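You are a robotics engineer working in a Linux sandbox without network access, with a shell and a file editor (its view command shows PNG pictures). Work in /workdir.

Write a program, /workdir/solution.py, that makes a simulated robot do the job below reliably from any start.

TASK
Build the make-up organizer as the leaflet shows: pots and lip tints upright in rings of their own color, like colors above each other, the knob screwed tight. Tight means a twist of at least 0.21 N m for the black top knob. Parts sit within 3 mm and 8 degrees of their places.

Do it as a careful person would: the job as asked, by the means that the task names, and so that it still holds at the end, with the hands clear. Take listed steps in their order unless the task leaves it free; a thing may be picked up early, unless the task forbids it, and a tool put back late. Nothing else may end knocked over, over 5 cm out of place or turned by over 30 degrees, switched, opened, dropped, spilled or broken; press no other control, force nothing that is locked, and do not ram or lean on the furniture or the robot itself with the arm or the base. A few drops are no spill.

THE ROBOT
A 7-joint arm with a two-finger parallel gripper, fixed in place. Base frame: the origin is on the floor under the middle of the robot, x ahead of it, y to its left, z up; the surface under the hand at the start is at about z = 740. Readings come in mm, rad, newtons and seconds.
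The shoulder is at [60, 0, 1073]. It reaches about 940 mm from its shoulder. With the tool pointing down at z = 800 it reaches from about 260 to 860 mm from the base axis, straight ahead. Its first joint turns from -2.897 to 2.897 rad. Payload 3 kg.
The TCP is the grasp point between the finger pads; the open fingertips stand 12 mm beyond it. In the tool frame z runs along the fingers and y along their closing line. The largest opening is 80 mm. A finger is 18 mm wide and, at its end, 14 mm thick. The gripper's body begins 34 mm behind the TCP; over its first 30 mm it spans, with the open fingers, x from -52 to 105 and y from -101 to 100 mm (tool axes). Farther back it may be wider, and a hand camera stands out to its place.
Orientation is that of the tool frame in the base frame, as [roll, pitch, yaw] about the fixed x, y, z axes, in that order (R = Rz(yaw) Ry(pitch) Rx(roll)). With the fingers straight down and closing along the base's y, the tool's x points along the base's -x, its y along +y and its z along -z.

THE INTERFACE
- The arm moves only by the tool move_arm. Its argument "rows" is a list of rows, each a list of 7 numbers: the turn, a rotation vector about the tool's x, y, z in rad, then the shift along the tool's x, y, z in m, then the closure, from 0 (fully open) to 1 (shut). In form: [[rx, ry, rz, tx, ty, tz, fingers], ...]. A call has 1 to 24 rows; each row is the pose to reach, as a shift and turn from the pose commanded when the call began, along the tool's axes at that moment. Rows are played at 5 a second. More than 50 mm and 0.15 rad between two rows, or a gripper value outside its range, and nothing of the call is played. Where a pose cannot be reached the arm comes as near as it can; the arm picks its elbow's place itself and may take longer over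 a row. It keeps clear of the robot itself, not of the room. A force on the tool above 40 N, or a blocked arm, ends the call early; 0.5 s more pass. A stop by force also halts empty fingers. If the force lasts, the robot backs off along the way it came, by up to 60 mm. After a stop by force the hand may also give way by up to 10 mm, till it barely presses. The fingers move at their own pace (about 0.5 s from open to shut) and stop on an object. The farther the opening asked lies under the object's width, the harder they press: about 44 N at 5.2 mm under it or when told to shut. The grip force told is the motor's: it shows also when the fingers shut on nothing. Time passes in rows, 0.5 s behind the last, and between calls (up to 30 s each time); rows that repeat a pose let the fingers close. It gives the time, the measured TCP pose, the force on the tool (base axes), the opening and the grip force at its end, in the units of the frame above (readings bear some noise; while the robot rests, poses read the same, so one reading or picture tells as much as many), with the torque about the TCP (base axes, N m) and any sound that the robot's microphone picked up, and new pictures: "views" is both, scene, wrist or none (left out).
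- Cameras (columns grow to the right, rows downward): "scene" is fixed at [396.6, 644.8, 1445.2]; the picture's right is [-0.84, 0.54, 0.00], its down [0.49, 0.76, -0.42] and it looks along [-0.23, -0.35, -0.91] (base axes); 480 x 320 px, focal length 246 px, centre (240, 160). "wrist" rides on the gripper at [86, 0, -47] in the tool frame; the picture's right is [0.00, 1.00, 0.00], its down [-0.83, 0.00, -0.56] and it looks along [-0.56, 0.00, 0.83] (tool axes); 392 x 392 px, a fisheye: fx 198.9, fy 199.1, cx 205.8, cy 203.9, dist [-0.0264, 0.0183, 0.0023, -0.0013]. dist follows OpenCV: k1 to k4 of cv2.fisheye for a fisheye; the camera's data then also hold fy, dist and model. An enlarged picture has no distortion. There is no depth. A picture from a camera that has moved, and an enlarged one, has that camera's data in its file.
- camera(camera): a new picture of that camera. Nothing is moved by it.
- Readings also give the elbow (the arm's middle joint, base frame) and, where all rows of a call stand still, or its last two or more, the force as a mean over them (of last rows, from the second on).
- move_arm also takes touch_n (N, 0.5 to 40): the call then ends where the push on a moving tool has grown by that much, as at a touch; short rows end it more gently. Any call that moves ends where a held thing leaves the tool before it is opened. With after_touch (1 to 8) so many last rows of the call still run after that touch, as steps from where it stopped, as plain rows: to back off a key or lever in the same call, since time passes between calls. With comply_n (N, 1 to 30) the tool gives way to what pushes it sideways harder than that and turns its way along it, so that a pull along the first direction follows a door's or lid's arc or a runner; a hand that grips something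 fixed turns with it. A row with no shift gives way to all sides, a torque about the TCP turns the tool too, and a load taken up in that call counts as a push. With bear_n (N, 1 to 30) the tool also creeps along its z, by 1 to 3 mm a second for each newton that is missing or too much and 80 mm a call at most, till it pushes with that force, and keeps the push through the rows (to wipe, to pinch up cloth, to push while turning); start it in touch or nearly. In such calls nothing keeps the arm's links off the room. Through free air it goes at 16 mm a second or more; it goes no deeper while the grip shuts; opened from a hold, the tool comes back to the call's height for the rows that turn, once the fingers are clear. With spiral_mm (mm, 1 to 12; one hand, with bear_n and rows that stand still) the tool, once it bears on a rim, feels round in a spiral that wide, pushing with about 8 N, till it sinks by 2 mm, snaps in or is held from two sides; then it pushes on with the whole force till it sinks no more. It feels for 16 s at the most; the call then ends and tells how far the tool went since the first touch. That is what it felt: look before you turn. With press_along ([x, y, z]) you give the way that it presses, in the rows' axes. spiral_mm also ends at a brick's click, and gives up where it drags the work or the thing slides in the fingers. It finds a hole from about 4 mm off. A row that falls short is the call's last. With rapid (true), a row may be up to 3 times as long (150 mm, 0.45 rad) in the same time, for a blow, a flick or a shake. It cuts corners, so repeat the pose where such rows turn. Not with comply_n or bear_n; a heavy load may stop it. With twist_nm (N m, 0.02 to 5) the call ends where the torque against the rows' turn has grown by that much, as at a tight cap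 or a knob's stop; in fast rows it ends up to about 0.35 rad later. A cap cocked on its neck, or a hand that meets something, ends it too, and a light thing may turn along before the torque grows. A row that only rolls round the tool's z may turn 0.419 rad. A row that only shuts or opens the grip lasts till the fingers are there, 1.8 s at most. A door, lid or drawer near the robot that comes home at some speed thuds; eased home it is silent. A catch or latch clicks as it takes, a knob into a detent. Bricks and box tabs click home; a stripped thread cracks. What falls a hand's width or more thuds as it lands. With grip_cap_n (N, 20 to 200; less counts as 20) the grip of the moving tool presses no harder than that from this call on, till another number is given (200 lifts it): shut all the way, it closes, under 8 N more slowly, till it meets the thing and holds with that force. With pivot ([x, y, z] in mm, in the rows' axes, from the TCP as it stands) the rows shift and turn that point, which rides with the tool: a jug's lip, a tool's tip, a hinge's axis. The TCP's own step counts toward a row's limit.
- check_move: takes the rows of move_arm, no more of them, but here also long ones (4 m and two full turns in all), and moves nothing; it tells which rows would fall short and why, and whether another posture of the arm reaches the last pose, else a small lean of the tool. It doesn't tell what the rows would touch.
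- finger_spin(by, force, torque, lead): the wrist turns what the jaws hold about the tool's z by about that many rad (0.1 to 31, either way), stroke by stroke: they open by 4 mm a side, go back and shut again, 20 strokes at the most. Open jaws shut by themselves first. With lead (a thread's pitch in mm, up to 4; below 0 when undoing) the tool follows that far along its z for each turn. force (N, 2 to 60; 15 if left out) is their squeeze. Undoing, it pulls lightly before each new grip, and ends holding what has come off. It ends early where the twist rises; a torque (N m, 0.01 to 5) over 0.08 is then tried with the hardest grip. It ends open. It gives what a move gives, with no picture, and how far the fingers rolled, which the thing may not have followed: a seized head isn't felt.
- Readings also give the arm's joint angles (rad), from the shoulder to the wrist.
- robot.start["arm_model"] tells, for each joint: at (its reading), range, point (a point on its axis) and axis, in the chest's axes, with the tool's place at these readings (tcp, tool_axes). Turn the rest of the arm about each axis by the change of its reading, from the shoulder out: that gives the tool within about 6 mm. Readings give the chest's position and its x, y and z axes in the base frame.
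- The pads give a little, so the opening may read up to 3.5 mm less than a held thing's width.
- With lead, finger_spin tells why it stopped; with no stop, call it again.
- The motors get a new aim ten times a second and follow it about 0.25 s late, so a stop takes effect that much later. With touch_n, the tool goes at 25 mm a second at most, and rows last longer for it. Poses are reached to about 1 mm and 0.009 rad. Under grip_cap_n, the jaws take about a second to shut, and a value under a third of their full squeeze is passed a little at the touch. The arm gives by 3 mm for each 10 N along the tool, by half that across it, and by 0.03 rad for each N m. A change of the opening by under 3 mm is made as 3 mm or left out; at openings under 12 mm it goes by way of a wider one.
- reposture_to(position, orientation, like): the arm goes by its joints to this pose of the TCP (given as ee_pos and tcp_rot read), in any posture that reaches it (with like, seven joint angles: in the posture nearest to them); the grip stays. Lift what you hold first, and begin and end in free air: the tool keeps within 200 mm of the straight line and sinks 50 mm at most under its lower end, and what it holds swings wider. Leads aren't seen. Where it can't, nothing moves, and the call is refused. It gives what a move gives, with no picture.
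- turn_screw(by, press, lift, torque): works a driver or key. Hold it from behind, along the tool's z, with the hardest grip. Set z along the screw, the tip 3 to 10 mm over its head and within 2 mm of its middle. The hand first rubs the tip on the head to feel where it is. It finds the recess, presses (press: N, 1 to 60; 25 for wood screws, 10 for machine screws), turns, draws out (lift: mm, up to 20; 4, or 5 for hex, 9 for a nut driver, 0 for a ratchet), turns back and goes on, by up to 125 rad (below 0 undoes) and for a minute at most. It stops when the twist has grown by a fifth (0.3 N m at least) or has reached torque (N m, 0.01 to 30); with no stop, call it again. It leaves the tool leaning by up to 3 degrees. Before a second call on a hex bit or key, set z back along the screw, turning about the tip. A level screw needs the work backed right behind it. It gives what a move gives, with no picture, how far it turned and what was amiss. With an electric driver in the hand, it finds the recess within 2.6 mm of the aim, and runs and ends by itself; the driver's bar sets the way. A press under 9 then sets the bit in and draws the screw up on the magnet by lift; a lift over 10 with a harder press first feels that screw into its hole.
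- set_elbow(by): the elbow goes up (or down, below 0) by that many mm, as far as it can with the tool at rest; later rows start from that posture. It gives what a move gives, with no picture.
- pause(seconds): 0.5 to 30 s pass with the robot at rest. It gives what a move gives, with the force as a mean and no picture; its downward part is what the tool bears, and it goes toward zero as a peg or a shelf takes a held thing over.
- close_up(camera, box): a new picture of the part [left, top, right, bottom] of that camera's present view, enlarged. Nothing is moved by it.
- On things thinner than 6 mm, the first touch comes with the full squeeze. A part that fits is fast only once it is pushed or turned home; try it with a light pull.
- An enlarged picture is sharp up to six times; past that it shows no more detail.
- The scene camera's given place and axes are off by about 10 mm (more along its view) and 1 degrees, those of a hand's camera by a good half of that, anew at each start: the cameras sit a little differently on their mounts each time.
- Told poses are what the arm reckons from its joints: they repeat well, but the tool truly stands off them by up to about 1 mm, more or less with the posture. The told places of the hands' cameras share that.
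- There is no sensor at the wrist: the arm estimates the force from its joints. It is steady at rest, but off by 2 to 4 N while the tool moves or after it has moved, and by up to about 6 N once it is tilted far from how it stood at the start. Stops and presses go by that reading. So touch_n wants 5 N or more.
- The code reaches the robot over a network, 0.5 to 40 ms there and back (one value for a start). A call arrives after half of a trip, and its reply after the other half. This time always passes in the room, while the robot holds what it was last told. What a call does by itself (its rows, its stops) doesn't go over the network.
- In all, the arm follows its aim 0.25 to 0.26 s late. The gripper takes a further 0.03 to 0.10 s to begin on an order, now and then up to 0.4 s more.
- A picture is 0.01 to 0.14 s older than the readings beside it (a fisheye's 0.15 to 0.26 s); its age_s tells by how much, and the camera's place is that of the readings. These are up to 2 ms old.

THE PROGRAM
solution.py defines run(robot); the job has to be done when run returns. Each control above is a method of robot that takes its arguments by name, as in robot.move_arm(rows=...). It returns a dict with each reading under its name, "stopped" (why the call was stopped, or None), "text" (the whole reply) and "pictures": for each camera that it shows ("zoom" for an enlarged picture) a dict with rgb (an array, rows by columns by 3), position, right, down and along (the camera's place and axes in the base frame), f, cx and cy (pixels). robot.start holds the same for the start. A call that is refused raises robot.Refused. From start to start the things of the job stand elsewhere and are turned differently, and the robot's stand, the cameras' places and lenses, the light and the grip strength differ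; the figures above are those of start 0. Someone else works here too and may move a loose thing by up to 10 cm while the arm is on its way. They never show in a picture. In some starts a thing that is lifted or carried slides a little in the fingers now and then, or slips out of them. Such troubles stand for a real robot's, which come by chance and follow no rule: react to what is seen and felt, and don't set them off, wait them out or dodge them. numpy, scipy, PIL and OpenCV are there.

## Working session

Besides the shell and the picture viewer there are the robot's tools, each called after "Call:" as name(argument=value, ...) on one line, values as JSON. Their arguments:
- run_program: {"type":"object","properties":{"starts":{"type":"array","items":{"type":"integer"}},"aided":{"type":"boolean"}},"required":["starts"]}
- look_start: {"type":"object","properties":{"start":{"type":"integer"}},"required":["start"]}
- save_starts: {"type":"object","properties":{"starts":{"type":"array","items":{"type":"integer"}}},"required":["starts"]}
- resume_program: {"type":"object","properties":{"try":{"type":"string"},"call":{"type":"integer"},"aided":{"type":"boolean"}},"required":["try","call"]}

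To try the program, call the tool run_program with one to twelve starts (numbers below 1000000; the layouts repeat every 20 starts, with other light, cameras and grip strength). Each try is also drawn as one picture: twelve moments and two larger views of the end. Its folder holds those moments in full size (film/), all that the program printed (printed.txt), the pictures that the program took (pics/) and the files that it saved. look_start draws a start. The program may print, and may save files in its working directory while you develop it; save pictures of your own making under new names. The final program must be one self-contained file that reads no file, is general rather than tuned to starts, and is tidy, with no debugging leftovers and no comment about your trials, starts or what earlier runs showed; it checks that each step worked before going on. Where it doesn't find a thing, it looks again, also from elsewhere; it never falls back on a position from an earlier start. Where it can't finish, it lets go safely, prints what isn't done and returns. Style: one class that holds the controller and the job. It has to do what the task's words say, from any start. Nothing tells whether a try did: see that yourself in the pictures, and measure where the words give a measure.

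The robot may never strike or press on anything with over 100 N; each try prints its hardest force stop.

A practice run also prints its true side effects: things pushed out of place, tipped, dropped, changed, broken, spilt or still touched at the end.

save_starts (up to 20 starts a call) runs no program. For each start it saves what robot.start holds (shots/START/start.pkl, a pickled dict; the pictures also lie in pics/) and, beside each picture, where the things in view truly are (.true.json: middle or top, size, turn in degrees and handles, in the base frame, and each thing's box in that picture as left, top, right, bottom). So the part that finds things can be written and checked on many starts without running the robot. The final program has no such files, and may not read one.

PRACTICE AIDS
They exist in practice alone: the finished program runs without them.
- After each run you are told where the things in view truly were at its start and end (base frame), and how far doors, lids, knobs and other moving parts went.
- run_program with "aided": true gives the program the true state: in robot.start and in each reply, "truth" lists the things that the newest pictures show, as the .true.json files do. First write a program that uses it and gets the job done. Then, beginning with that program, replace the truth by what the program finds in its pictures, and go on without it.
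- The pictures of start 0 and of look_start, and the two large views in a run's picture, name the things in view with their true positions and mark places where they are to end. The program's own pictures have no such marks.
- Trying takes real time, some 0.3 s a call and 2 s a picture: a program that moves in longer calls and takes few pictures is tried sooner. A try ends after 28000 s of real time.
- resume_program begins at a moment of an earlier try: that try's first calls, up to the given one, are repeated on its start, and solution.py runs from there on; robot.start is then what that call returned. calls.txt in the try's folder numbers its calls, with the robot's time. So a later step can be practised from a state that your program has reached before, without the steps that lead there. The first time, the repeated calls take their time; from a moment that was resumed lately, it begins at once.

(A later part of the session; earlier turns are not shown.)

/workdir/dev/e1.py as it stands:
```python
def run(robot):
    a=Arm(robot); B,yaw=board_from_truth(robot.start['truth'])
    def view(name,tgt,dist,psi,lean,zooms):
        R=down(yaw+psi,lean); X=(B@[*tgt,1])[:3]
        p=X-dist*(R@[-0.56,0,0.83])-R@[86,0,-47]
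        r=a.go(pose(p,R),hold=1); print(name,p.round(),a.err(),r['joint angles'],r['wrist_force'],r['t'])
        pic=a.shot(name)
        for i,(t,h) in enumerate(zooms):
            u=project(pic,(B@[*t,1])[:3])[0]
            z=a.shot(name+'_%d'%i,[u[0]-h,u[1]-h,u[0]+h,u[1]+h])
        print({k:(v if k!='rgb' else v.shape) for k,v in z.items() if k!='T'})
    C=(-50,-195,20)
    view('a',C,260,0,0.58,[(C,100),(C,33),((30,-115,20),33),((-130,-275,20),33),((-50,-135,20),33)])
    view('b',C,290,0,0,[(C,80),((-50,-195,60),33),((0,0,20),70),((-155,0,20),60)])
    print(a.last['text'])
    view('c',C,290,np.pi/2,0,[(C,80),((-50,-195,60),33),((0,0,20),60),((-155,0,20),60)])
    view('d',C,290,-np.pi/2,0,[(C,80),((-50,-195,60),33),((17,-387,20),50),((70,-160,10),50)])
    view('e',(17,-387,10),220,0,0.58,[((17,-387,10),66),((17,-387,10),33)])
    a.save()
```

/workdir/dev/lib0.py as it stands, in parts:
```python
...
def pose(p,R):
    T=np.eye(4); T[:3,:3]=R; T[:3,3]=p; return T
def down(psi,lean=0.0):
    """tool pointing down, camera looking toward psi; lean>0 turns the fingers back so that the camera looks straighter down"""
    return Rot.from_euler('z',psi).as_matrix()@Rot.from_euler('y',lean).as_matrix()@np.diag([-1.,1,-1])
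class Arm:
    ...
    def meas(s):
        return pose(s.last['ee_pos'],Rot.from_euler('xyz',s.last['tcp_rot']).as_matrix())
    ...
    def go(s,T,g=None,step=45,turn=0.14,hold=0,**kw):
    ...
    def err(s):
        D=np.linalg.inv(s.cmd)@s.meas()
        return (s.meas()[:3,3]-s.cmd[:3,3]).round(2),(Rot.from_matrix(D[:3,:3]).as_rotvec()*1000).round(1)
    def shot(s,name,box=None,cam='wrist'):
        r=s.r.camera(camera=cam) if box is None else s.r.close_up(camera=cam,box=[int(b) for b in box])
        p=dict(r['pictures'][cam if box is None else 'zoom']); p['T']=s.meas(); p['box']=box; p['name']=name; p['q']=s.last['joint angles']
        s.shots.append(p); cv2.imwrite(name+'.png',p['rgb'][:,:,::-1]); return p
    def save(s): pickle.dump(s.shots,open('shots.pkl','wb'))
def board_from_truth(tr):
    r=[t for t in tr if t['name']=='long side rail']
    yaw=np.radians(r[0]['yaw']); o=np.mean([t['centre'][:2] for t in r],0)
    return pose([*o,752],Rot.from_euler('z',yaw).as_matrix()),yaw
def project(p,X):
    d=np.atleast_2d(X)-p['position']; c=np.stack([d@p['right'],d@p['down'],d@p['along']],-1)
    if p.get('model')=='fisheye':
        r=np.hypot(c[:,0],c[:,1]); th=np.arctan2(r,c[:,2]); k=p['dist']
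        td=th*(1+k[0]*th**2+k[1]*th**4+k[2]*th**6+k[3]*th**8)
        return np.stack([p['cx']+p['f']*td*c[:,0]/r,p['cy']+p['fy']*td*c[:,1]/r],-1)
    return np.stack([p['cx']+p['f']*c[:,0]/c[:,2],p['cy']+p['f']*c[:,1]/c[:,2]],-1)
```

Call:
run_program(starts=[0], aided=true)

```text
start 0: the program crashed; ended at 4 s after 13 calls; force stops 0; side effects: none; picture: runs/003_start0/film.png
truly, at the start (base frame, mm): long side rail middle [297.0, 651.0, 767.0], turned 45.0 degrees; white divider middle [187.0, 541.0, 775.0], turned 45.0 degrees; long side rail middle [322.0, 626.0, 767.0], turned 45.0 degrees; white divider middle [212.0, 516.0, 775.0], turned 45.0 degrees; long side rail middle [346.0, 601.0, 767.0], turned 45.0 degrees; white divider middle [237.0, 491.0, 775.0], turned 45.0 degrees; long side rail middle [371.0, 576.0, 767.0], turned 45.0 degrees; white divider middle [262.0, 467.0, 775.0], turned 45.0 degrees; red blush pot middle [557.0, 105.0, 756.0], turned 75.0 degrees; pink blush pot middle [447.0, 242.0, 768.0], turned -45.0 degrees; orange blush pot middle [646.0, 209.0, 756.0], turned -149.0 degrees; purple blush pot middle [535.0, 278.0, 768.0], turned 11.0 degrees; round upper tier middle [620.0, 352.0, 763.0], turned 45.0 degrees; brass collar middle [518.0, 518.0, 759.0], turned -127.0 degrees; red lip tint middle [404.0, 199.0, 775.0], turned 6.0 degrees; pink lip tint middle [345.0, 207.0, 749.0], turned -45.0 degrees
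truly, at the end (base frame, mm): long side rail middle [297.0, 651.0, 767.0], turned 45.0 degrees; white divider middle [187.0, 541.0, 775.0], turned 45.0 degrees; long side rail middle [322.0, 626.0, 767.0], turned 45.0 degrees; white divider middle [212.0, 516.0, 775.0], turned 45.0 degrees; long side rail middle [346.0, 601.0, 767.0], turned 45.0 degrees; white divider middle [237.0, 491.0, 775.0], turned 45.0 degrees; long side rail middle [371.0, 576.0, 767.0], turned 45.0 degrees; white divider middle [262.0, 467.0, 775.0], turned 45.0 degrees; red blush pot middle [557.0, 105.0, 756.0], turned 75.0 degrees; pink blush pot middle [447.0, 242.0, 768.0], turned -45.0 degrees; orange blush pot middle [646.0, 209.0, 756.0], turned -149.0 degrees; purple blush pot middle [535.0, 278.0, 768.0], turned 11.0 degrees; round upper tier middle [620.0, 352.0, 763.0], turned 45.0 degrees; brass collar middle [518.0, 518.0, 759.0], turned -127.0 degrees; red lip tint middle [404.0, 199.0, 775.0], turned 6.0 degrees; pink lip tint middle [345.0, 207.0, 749.0], turned -45.0 degrees
a [467. 470. 946.] (array([-0.29, -0.32, -0.56]), array([-0.6,  0. ,  1.5])) [0.927, 0.757, -0.12, 1.234, 0.099, 1.735, 0.017] [-0.6, -1.5, 1.0] 2.1
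{'position': array([ 434.6,  438. , 1032.4]), 'right': array([-7.083e-01,  7.059e-01,  3.000e-04]), 'down': array([0.7058, 0.7082, 0.0169]), 'along': array([ 0.0117,  0.0123, -0.9998]), 'f': 1090.7, 'cx': -67.3, 'cy': 201.2, 'age_s': 0.191, 'rgb': (392, 392, 3), 'box': [np.float64(218.12468324141065), np.float64(170.03699983305856), np.float64(284.12468324141065), np.float64(236.03699983305856)], 'name': 'a_4', 'q': [0.927, 0.757, -0.12, 1.234, 0.099, 1.735, 0.017]}
b [383. 386. 966.] (array([-0.71,  0.46, -0.2 ]), array([ 1.6, -0. , -0.2])) [1.052, 0.014, -0.175, 2.349, 0.0, 0.78, 0.093] [-0.7, -1.5, -0.1] 4.0
Traceback (most recent call last):
  File "solution.py", line 65, in run
    view('b',C,290,0,0,[(C,80),((-50,-195,60),33),((0,0,20),70),((-155,0,20),60)])
    ~~~~^^^^^^^^^^^^^^^^^^^^^^^^^^^^^^^^^^^^^^^^^^^^^^^^^^^^^^^^^^^^^^^^^^^^^^^^^^
  File "solution.py", line 61, in view
    z=a.shot(name+'_%d'%i,[u[0]-h,u[1]-h,u[0]+h,u[1]+h])
  File "solution.py", line 37, in shot
    r=s.r.camera(camera=cam) if box is None else s.r.close_up(camera=cam,box=[int(b) for b in box])
                                                 ~~~~~~~~~~~~^^^^^^^^^^^^^^^^^^^^^^^^^^^^^^^^^^^^^^
Refused: 400 is not a number from 0 to 392
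```

```bash
cd /workdir; sed -i 's/u=project(pic,(B@\[\*t,1\])\[:3\])\[0\]/u=np.clip(project(pic,(B@[*t,1])[:3])[0],h,392-h)/; s/^        print({k:.*$//' dev/e1.py; cat dev/lib0.py dev/e1.py > solution.py
cat > dev/mont.py <<'E'
import sys,cv2,numpy as np
out,cols,sc=sys.argv[1],int(sys.argv[2]),float(sys.argv[3])
I=[cv2.imread(f) for f in sys.argv[4:]]
h=max(i.shape[0] for i in I); w=max(i.shape[1] for i in I)
J=[]
for i,f in zip(I,sys.argv[4:]):
    j=np.zeros((h,w,3),np.uint8); j[:i.shape[0],:i.shape[1]]=i
    j=cv2.resize(j,None,fx=sc,fy=sc,interpolation=cv2.INTER_CUBIC if sc>1 else cv2.INTER_AREA)
    cv2.putText(j,f.split('/')[-1][:-4],(3,14),0,0.5,(0,255,255),1); J.append(j)
while len(J)%cols: J.append(np.zeros_like(J[0]))
cv2.imwrite(out,np.vstack([np.hstack(J[r:r+cols]) for r in range(0,len(J),cols)]))
E
```

```text
(no output)
```

Call:
run_program(starts=[0], aided=true)

```text
start 0: the program ran to its end; ended at 17 s after 30 calls; force stops 0; side effects: none; picture: runs/004_start0/film.png
truly, at the start (base frame, mm): long side rail middle [297.0, 651.0, 767.0], turned 45.0 degrees; white divider middle [187.0, 541.0, 775.0], turned 45.0 degrees; long side rail middle [322.0, 626.0, 767.0], turned 45.0 degrees; white divider middle [212.0, 516.0, 775.0], turned 45.0 degrees; long side rail middle [346.0, 601.0, 767.0], turned 45.0 degrees; white divider middle [237.0, 491.0, 775.0], turned 45.0 degrees; long side rail middle [371.0, 576.0, 767.0], turned 45.0 degrees; white divider middle [262.0, 467.0, 775.0], turned 45.0 degrees; red blush pot middle [557.0, 105.0, 756.0], turned 75.0 degrees; pink blush pot middle [447.0, 242.0, 768.0], turned -45.0 degrees; orange blush pot middle [646.0, 209.0, 756.0], turned -149.0 degrees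; purple blush pot middle [535.0, 278.0, 768.0], turned 11.0 degrees; round upper tier middle [620.0, 352.0, 763.0], turned 45.0 degrees; brass collar middle [518.0, 518.0, 759.0], turned -127.0 degrees; red lip tint middle [404.0, 199.0, 775.0], turned 6.0 degrees; pink lip tint middle [345.0, 207.0, 749.0], turned -45.0 degrees
truly, at the end (base frame, mm): long side rail middle [297.0, 651.0, 767.0], turned 45.0 degrees; white divider middle [187.0, 541.0, 775.0], turned 45.0 degrees; long side rail middle [322.0, 626.0, 767.0], turned 45.0 degrees; white divider middle [212.0, 516.0, 775.0], turned 45.0 degrees; long side rail middle [346.0, 601.0, 767.0], turned 45.0 degrees; white divider middle [237.0, 491.0, 775.0], turned 45.0 degrees; long side rail middle [371.0, 576.0, 767.0], turned 45.0 degrees; white divider middle [262.0, 467.0, 775.0], turned 45.0 degrees; red blush pot middle [557.0, 105.0, 756.0], turned 75.0 degrees; pink blush pot middle [447.0, 242.0, 768.0], turned -45.0 degrees; orange blush pot middle [646.0, 209.0, 756.0], turned -149.0 degrees; purple blush pot middle [535.0, 278.0, 768.0], turned 11.0 degrees; round upper tier middle [620.0, 352.0, 763.0], turned 45.0 degrees; brass collar middle [518.0, 518.0, 759.0], turned -127.0 degrees; red lip tint middle [404.0, 199.0, 775.0], turned 6.0 degrees; pink lip tint middle [345.0, 207.0, 749.0], turned -45.0 degrees
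a [467. 470. 946.] (array([-0.29, -0.32, -0.56]), array([-0.6,  0. ,  1.5])) [0.927, 0.757, -0.12, 1.234, 0.099, 1.735, 0.017] [-0.6, -1.5, 1.0] 2.1
b [383. 386. 966.] (array([-0.71,  0.46, -0.2 ]), array([ 1.6, -0. , -0.2])) [1.052, 0.014, -0.175, 2.349, 0.0, 0.78, 0.093] [-0.7, -1.5, -0.1] 4.0
t: 4.0
ee_pos: [381.8, 386.7, 965.5]
tcp_rot: [-3.14, 0.0, -2.356]
wrist_force: [-0.7, -1.5, -0.1]
torque: [0.25, 0.15, 0.12]
opening: 80.0
finger_force: 0.0
joint angles: [1.052, 0.014, -0.175, 2.349, 0.0, 0.78, 0.093]
elbow: [115.2, 67.0, 1388.0]
joints allow a turn about the tool's z of: [1.92, -3.665]
chest position: [-0.0, 0.0, 1072.8]
chest axes: [[1.0, 0.0, 0.0], [0.0, 1.0, 0.0], [0.0, 0.0, 1.0]]
c [491. 386. 966.] (array([ 0.45,  0.26, -0.2 ]), array([-1.6,  2. ,  1.6])) [0.838, 0.218, -0.11, 2.075, 0.03, 0.853, -1.642] [0.8, -1.7, 0.6] 7.2
d [383. 494. 966.] (array([-0.11, -0.18,  0.1 ]), array([0.4, 0. , 2.2])) [1.351, 0.262, -0.375, 2.032, 0.124, 0.869, 1.696] [2.2, -2.4, 0.1] 13.2
e [650. 382. 896.] (array([-24.52,   8.79,   5.49]), array([-37.8, -41.3, 128. ])) [0.679, 1.223, -0.188, 0.517, 0.106, 1.943, -0.07] [-1.5, 0.4, -0.4] 16.6
```

```bash
cd /workdir; R=runs/004_start0; python3 dev/mont.py tmp/a.png 3 1.3 $R/a.png $R/a_?.png;  python3 dev/mont.py tmp/b.png 4 1.0 $R/[bcd]_?.png; python3 dev/mont.py tmp/c.png 2 1.5 $R/e_?.png
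```

```text
(no output)
```

View /workdir/tmp/a.png

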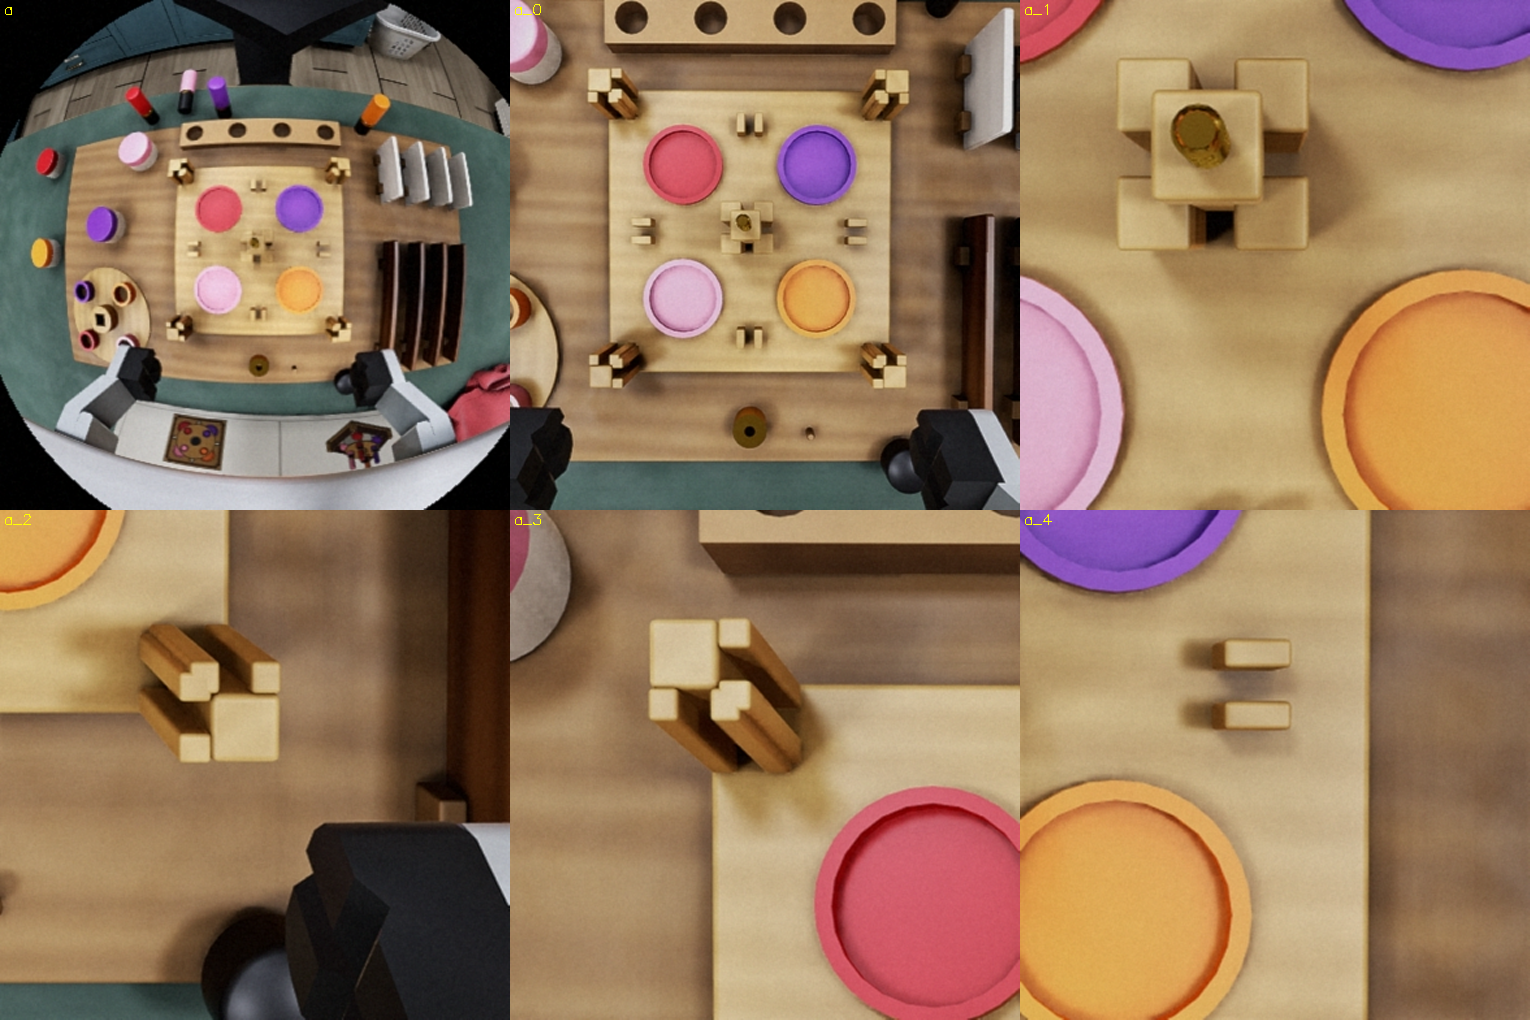

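View /workdir/tmp/b.png

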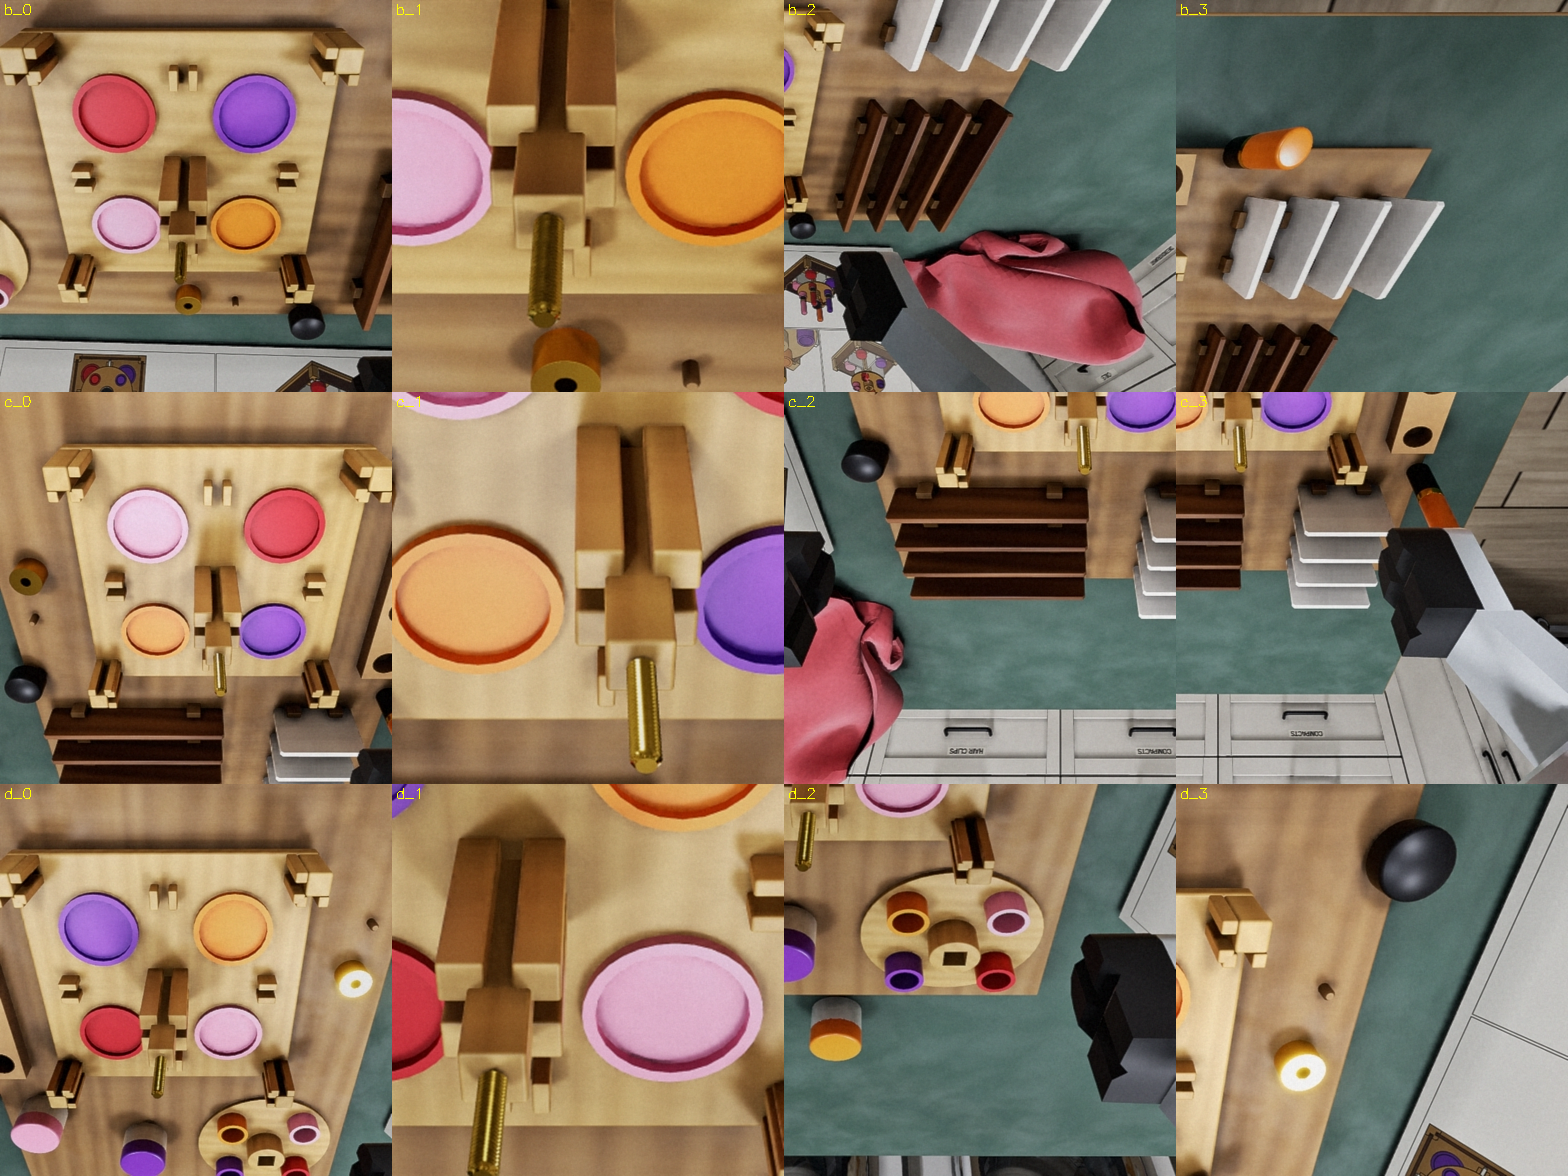

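View /workdir/tmp/c.png

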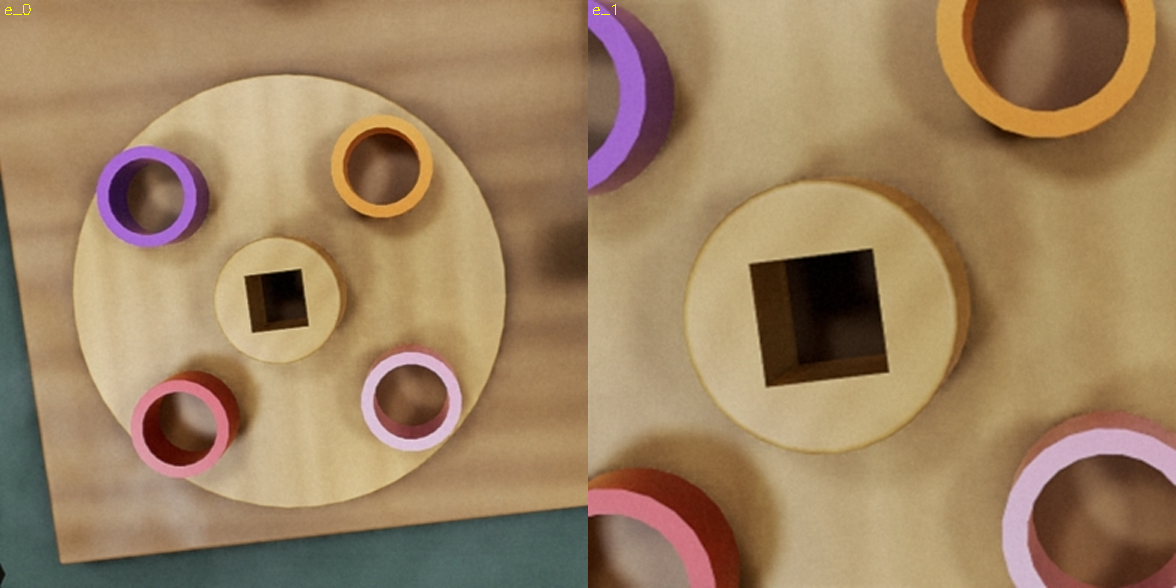

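```bash
cd /workdir; cat > tmp/ba.py <<'E'
import sys; sys.path.insert(0,'dev')
from lib0 import *
from scipy.optimize import least_squares
S={p['name']:p for p in pickle.load(open('runs/004_start0/shots.pkl','rb'))}
for n in ('a','a_0','a_1','b','b_0'):
    p=S[n]; T=p['T']; print(n,p['f'],p['cx'],p['cy'],p['box'],(T[:3,:3].T@(p['position']-T[:3,3])).round(2),(T[:3,:3].T@p['along']).round(4),(T[:3,:3].T@p['right']).round(4))
offA={'a_0':(510,0),'a_1':(1020,0),'a_2':(0,510),'a_3':(510,510),'a_4':(1020,510)}
offB={f'{c}_{i}':(392*i,392*j) for j,c in enumerate('bcd') for i in range(4)}
def px(n,x,y):
    if n in offA: return np.array([(x-offA[n][0])/1.3,(y-offA[n][1])/1.3])
    return np.array([x-offB[n][0],y-offB[n][1]],float)
P={'red':[('a_0',683,164.5),('b_0',115,112),('c_0',285,524)],
'purple':[('a_0',817,164.5),('b_0',255,112),('c_0',272,631),('d_0',98,929)],
'pink':[('a_0',683,298),('b_0',127,224),('c_0',147,525),('d_0',228,1032)],
'orange':[('a_0',817,298),('b_0',245,223),('c_0',155,631),('d_0',233,928)],
'blk_nr':[('a_1',1117,59),('b_1',487,106),('c_1',701,551)],
'blk_nl':[('a_1',1308,59),('b_1',618,105),('d_1',437,963)],
'blk_fr':[('a_1',1117,249),('c_1',576,551)],
'blk_fl':[('a_1',1308,249),('d_1',565,963)],
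'ten_nr':[('a_1',1152,90),('b_1',513,196),('c_1',679,639)],
'ten_nl':[('a_1',1262,90),('b_1',586,196),('d_1',458,1050)],
'ten_fr':[('a_1',1152,200),('c_1',607,639),('b_1',515,249)],
'rod':[('a_1',1197,128),('b_1',543,316),('c_1',646,762)],
'post_nr':[('a_0',589,69),('b_0',1,47),('a_3',650,620)],
'post_fl':[('a_0',906,387),('b_0',316,303),('a_2',279,761),('c_0',88,707)],
'post_nl':[('a_0',909,70),('b_0',364,47),('c_0',339,707)],
'post_fr':[('a_0',590,387),('b_0',59,303),('c_0',43,464)],
'clip':[('a_4',1291,640),('a_0',866,219),('b_0',300,171)],
'collar':[('a_0',749.5,431),('b_0',188,304),('c_0',26,579),('d_0',354,983)],
'pin':[('a_0',811,435),('b_0',235,302),('c_0',34,620),('d_0',375,926)],
}
names=list(P)
B=pose([334,613.5,752],Rot.from_euler('z',np.pi/4).as_matrix())
def cam(p,h):
    q=dict(p); R=p['T'][:3,:3]; dR=Rot.from_rotvec(R@h[3:]).as_matrix()
    q['position']=p['position']+R@h[:3]
    for k in('right','down','along'): q[k]=dR@p[k]
    return q
def res(x):
    out=[]
    for i,n in enumerate(names):
        X=(B@[*x[6+3*i:9+3*i],1])[:3]
        for v,a,b in P[n]: out+=list(project(cam(S[v],x[:6]),X)[0]-px(v,a,b))
    return np.r_[out,x[:3]/6,x[3:6]/0.01]
r=least_squares(res,np.r_[np.zeros(6),np.tile([-50,-195,20.],len(names))],loss='soft_l1',x_scale='jac')
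print(r.x[:6],np.std(r.fun))
for i,n in enumerate(names): print(n,r.x[6+3*i:9+3*i].round(1))
h=r.x[:6]
def on(v,a,b,z):
    c=cam(S[v],h); u=px(v,a,b); d=c['along']+c['right']*(u[0]-c['cx'])/c['f']+c['down']*(u[1]-c['cy'])/c['f']
    X=c['position']+d*(752+z-c['position'][2])/d[2]; return (np.linalg.inv(B)@[*X,1])[:3].round(1)
pickle.dump(h,open('tmp/h0.pkl','wb'))
E
python3 tmp/ba.py
```

```text
a 198.9 205.8 203.9 None [ 85.6   -0.1  -47.57] [-0.5623 -0.0009  0.8268] [7.0000e-04 1.0001e+00 1.6000e-03]
a_0 317.2 195.3 197.9 [np.float64(106.07408114286022), np.float64(103.0143001977489), np.float64(306.0740811428602), np.float64(303.01430019774887)] [ 85.54  -0.1  -47.73] [-5.623e-01 -8.000e-04  8.268e-01] [0.001  1.     0.0016]
a_1 1159.0 194.7 201.5 [np.float64(173.07408114286022), np.float64(170.0143001977489), np.float64(239.07408114286022), np.float64(236.0143001977489)] [ 85.59  -0.17 -47.93] [-5.623e-01 -1.000e-04  8.268e-01] [0.0021 1.     0.0015]
b 198.9 205.8 203.9 None [ 8.556e+01 -6.000e-02 -4.720e+01] [-0.5615 -0.0013  0.8274] [-3.0e-04  1.0e+00  1.2e-03]
b_0 429.1 198.1 198.3 [np.float64(125.70981510109252), np.float64(123.20812214194572), np.float64(285.70981510109254), np.float64(283.20812214194575)] [ 8.556e+01 -6.000e-02 -4.720e+01] [-0.5613 -0.0012  0.8275] [-3.0e-04  1.0e+00  1.2e-03]
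[-5.70728489e-01  7.37223387e+00  1.35773120e+00  4.07858874e-03
  2.70678817e-03  1.16490881e-02] 1.3035864206016592
red [-109.4 -240.6   13.5]
purple [-108.5 -155.4   14.2]
pink [ -23.6 -241.8   14.4]
orange [ -22.7 -156.5   13.1]
blk_nr [ -79.1 -211.4   66. ]
blk_nl [ -78.9 -184.8   65.2]
blk_fr [ -52.3 -211.9   66.9]
blk_fl [ -51.8 -185.    66. ]
ten_nr [ -72.8 -204.9   86.9]
ten_nl [ -72.4 -191.    86.5]
ten_fr [ -58.7 -205.1   86.6]
rod [ -65.8 -197.8  112.4]
post_nr [-156.8 -288.6   45.1]
post_fl [  25.5 -108.8   44. ]
post_nl [-155.2 -108.6   45.8]
post_fr [  22.2 -290.3   46.3]
clip [ -72.9 -125.8   23.3]
collar [  63.4 -200.6   11.2]
pin [  69.8 -160.     4.4]
```

```bash
cd /workdir; cat > dev/e2.py <<'E'
def run(robot):
    a=Arm(robot); B,yaw=board_from_truth(robot.start['truth']); B=B@pose([-65,-197.5,0],np.eye(3))
    def view(name,tgt,dist,psi,lean,zooms):
        R=down(yaw+psi,lean); X=(B@[*tgt,1])[:3]
        p=X-dist*(R@[-0.56,0,0.83])-R@[86,0,-47]
        r=a.go(pose(p,R),hold=2); print(name,p.round(),a.err(),r['joint angles'],r['t'])
        pic=a.shot(name)
        for i,(t,h) in enumerate(zooms):
            u=np.clip(project(pic,(B@[*t,1])[:3])[0],h,392-h)
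            z=a.shot(name+'_%d'%i,[u[0]-h,u[1]-h,u[0]+h,u[1]+h])
    C=(0,0,20)
    def hand(name):
        sc=robot.start['pictures']['scene']; u=project(sc,(a.meas()@[0,0,-60,1])[:3])[0]
        u=np.clip(u,[105,70],[375,250])
        a.shot(name,[u[0]-105,u[1]-70,u[0]+105,u[1]+70],'scene')
    Z=[(C,85),((0,0,70),33),((-80,80,30),33),((80,-80,30),33)]
    view('a',C,270,0,0,Z); hand('h_a')
    view('b',C,260,0,0.58,Z); hand('h_b')
    view('c',C,270,np.pi/2,0,Z); hand('h_c')
    view('d',C,260,np.pi/2,0.58,Z); hand('h_d')
    view('e',C,270,np.pi,0,Z); hand('h_e')
    view('f',C,300,np.pi*0.75,-0.3,Z); hand('h_f')
    view('g',C,300,np.pi/4,0,Z[:1])
    view('i',C,270,-np.pi/2,0,Z); hand('h_i')
    view('j',C,260,-np.pi/2,0.58,Z); hand('h_j')
    view('k',C,300,-np.pi/4,-0.3,Z); hand('h_k')
    # side-on views of the hand
    sc=robot.start['pictures']['scene']
    X=sc['position']+480*sc['along']; n=sc['along']
    for k,(nm,R) in enumerate([('s1',down(yaw+np.pi/2+0.2,-0.0)),('s2',down(yaw+np.pi/2+0.2)@Rot.from_euler('x',0.9).as_matrix()),('s3',down(yaw+0.2,-1.0))]):
        a.go(pose(X,R),hold=2); print(nm,a.err(),a.last['joint angles']); hand('h_'+nm)
    a.save()
E
cat dev/lib0.py dev/e2.py > solution.py; pip list 2>/dev/null
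```

```text
(no output)
```

Call:
run_program(starts=[0], aided=true)

```text
start 0: the program ran to its end; ended at 41 s after 73 calls; force stops 0; side effects: none; picture: runs/005_start0/film.png
truly, at the start (base frame, mm): long side rail middle [297.0, 651.0, 767.0], turned 45.0 degrees; white divider middle [187.0, 541.0, 775.0], turned 45.0 degrees; long side rail middle [322.0, 626.0, 767.0], turned 45.0 degrees; white divider middle [212.0, 516.0, 775.0], turned 45.0 degrees; long side rail middle [346.0, 601.0, 767.0], turned 45.0 degrees; white divider middle [237.0, 491.0, 775.0], turned 45.0 degrees; long side rail middle [371.0, 576.0, 767.0], turned 45.0 degrees; white divider middle [262.0, 467.0, 775.0], turned 45.0 degrees; red blush pot middle [557.0, 105.0, 756.0], turned 75.0 degrees; pink blush pot middle [447.0, 242.0, 768.0], turned -45.0 degrees; orange blush pot middle [646.0, 209.0, 756.0], turned -149.0 degrees; purple blush pot middle [535.0, 278.0, 768.0], turned 11.0 degrees; round upper tier middle [620.0, 352.0, 763.0], turned 45.0 degrees; brass collar middle [518.0, 518.0, 759.0], turned -127.0 degrees; red lip tint middle [404.0, 199.0, 775.0], turned 6.0 degrees; pink lip tint middle [345.0, 207.0, 749.0], turned -45.0 degrees
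truly, at the end (base frame, mm): long side rail middle [297.0, 651.0, 767.0], turned 45.0 degrees; white divider middle [187.0, 541.0, 775.0], turned 45.0 degrees; long side rail middle [322.0, 626.0, 767.0], turned 45.0 degrees; white divider middle [212.0, 516.0, 775.0], turned 45.0 degrees; long side rail middle [346.0, 601.0, 767.0], turned 45.0 degrees; white divider middle [237.0, 491.0, 775.0], turned 45.0 degrees; long side rail middle [371.0, 576.0, 767.0], turned 45.0 degrees; white divider middle [262.0, 467.0, 775.0], turned 45.0 degrees; red blush pot middle [557.0, 105.0, 756.0], turned 75.0 degrees; pink blush pot middle [447.0, 242.0, 768.0], turned -45.0 degrees; orange blush pot middle [646.0, 209.0, 756.0], turned -149.0 degrees; purple blush pot middle [535.0, 278.0, 768.0], turned 11.0 degrees; round upper tier middle [620.0, 352.0, 763.0], turned 45.0 degrees; brass collar middle [518.0, 518.0, 759.0], turned -127.0 degrees; red lip tint middle [404.0, 199.0, 775.0], turned 6.0 degrees; pink lip tint middle [345.0, 207.0, 749.0], turned -45.0 degrees
a [382. 382. 949.] (array([-0.29,  0.02, -0.7 ]), array([ 3.6,  4. , -0.2])) [1.094, 0.035, -0.223, 2.374, 0.007, 0.737, 0.082] 2.1
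b [458. 458. 946.] (array([-0.55,  0.16,  0.04]), array([-2.4,  0. , -1.8])) [1.005, 0.703, -0.223, 1.337, 0.15, 1.698, -0.023] 4.2
c [474. 382. 949.] (array([ 0.3 ,  0.22, -0.1 ]), array([ 3.6, -4. ,  0.6])) [0.777, 0.199, -0.033, 2.149, 0.014, 0.791, -1.621] 7.7
d [398. 458. 946.] (array([-0.53, -0.24,  0.44]), array([-0.5,  3. ,  1.3])) [1.173, 0.319, -0.091, 1.995, -0.597, 1.1, -0.92] 9.8
e [474. 474. 949.] (array([-0.2 , -0.19, -0.1 ]), array([ 1.6,  3. , -0.6])) [0.681, 0.379, 0.187, 1.89, -0.087, 0.876, -3.018] 13.2
f [566. 428. 941.] (array([-0.32, -0.08, -0.15]), array([ 2.7,  2. , -2.9])) [0.579, 0.621, 0.094, 1.48, 0.134, 1.281, -2.534] 15.5
g [428. 346. 974.] (array([-0.29,  0.12, -0.1 ]), array([1.6, 2. , 3.2])) [0.778, 0.003, -0.023, 2.337, -0.003, 0.801, -0.81] 18.9
i [382. 474. 949.] (array([-0.29,  0.41,  0.6 ]), array([ 1.6, -4. ,  0.2])) [1.063, 0.227, -0.089, 2.108, 0.023, 0.812, 1.745] 23.3
j [458. 398. 946.] (array([-0.15,  0.68,  0.14]), array([-0.6, -2. , -1.5])) [0.696, 0.267, -0.059, 2.079, 0.709, 1.019, 0.972] 25.4
k [290. 428. 941.] (array([0.24, 0.12, 0.45]), array([-4.4,  2. , -2.5])) [1.014, -0.019, 0.103, 2.501, -0.497, 0.578, 1.524] 28.2
s1 (array([-0.32,  0.25, -0.03]), array([0.6, 0. , 2.6])) [1.04, 0.016, 0.086, 2.22, -0.002, 0.906, -1.428]
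s2 (array([ 0.68, -0.15, -0.03]), array([-3.4, -0.3, -0.2])) [0.604, -0.045, 0.445, 2.342, -2.562, 0.066, 1.047]
s3 (array([-0.42, -0.05,  0.07]), array([-1.6,  1. ,  2.6])) [2.438, -0.469, -1.375, 2.505, -2.363, 0.464, 2.073]
```

```bash
cd /workdir; R=runs/005_start0; python3 dev/mont.py tmp/a.png 3 1.1 $R/h_*.png
```

```text
(no output)
```

View /workdir/tmp/a.png

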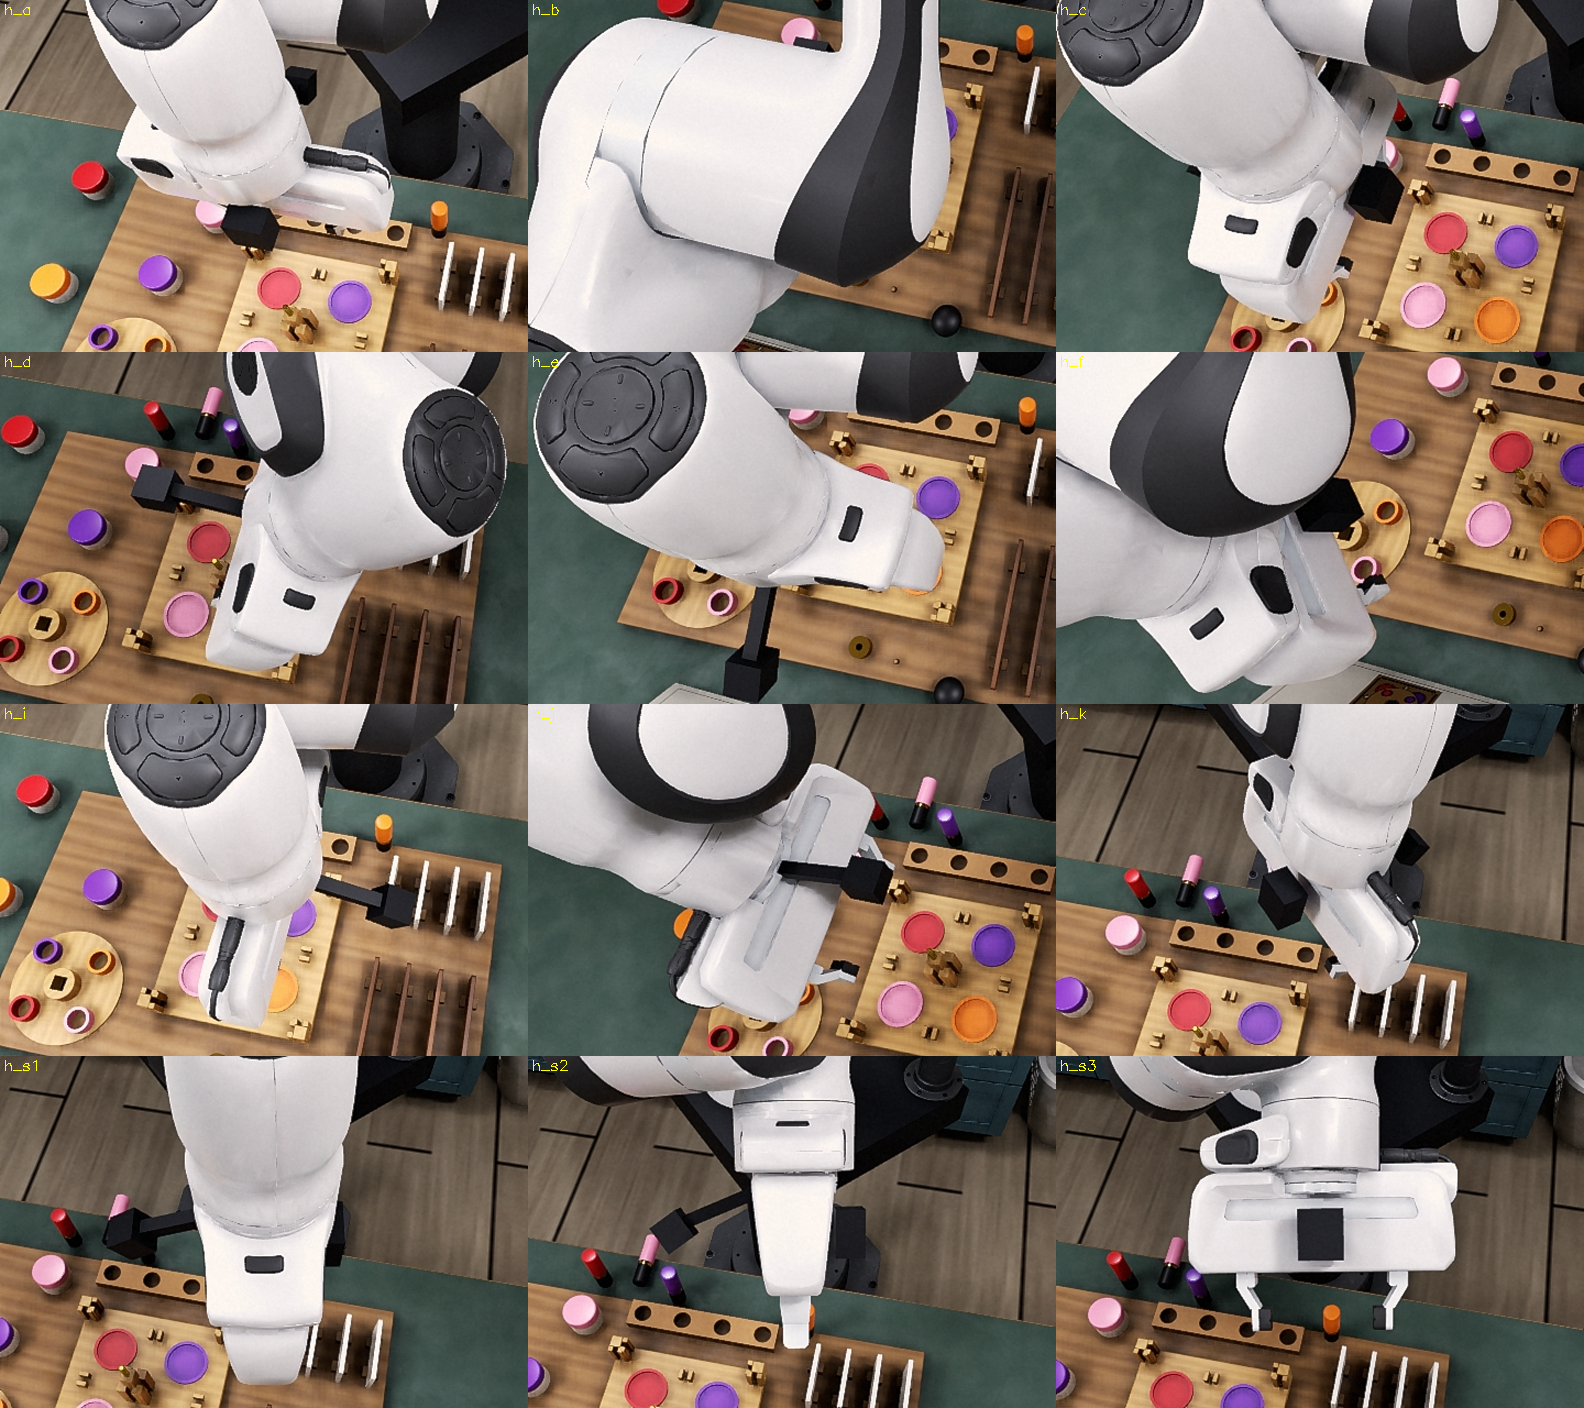

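```bash
cd /workdir; cat > tmp/v.py <<'E'
import sys; sys.path.insert(0,'dev')
from lib0 import *
S={p['name']:p for p in pickle.load(open('runs/005_start0/shots.pkl','rb'))}
out=[]
for n,ax,rng in (('h_s2',0,(-80,130)),('h_s3',1,(-120,120))):
    p=S[n]; T=p['T']; print(T[:3,:3].T@(p['position']-T[:3,3]))
    a=np.arange(rng[0],rng[0]+240,1/3.2); z=np.arange(-190,30,1/3.2)
    A,Z=np.meshgrid(a,z); P=np.zeros(A.shape+(3,)); P[...,ax]=A; P[...,2]=Z
    u=project(p,P.reshape(-1,3)@T[:3,:3].T+T[:3,3]).reshape(A.shape+(2,)).astype(np.float32)
    im=cv2.remap(p['rgb'][:,:,::-1],u[...,0],u[...,1],cv2.INTER_CUBIC)
    for v in range(-120,161,20):
        x=int((v-rng[0])*3.2); cv2.line(im,(x,0),(x,999),(0,255,0),1); cv2.putText(im,str(v),(x+2,12),0,.4,(0,0,255))
    for v in range(-180,30,20):
        y=int((v+190)*3.2); cv2.line(im,(0,y),(999,y),(0,255,0),1); cv2.putText(im,str(v),(2,y-2),0,.4,(0,0,255))
    out.append(im)
cv2.imwrite('tmp/a.png',np.hstack(out))
E
python3 tmp/v.py
```

```text
[  -2.8671821  -465.60367004 -116.40438873]
[-475.25687736    3.3155455   -67.69488669]
```

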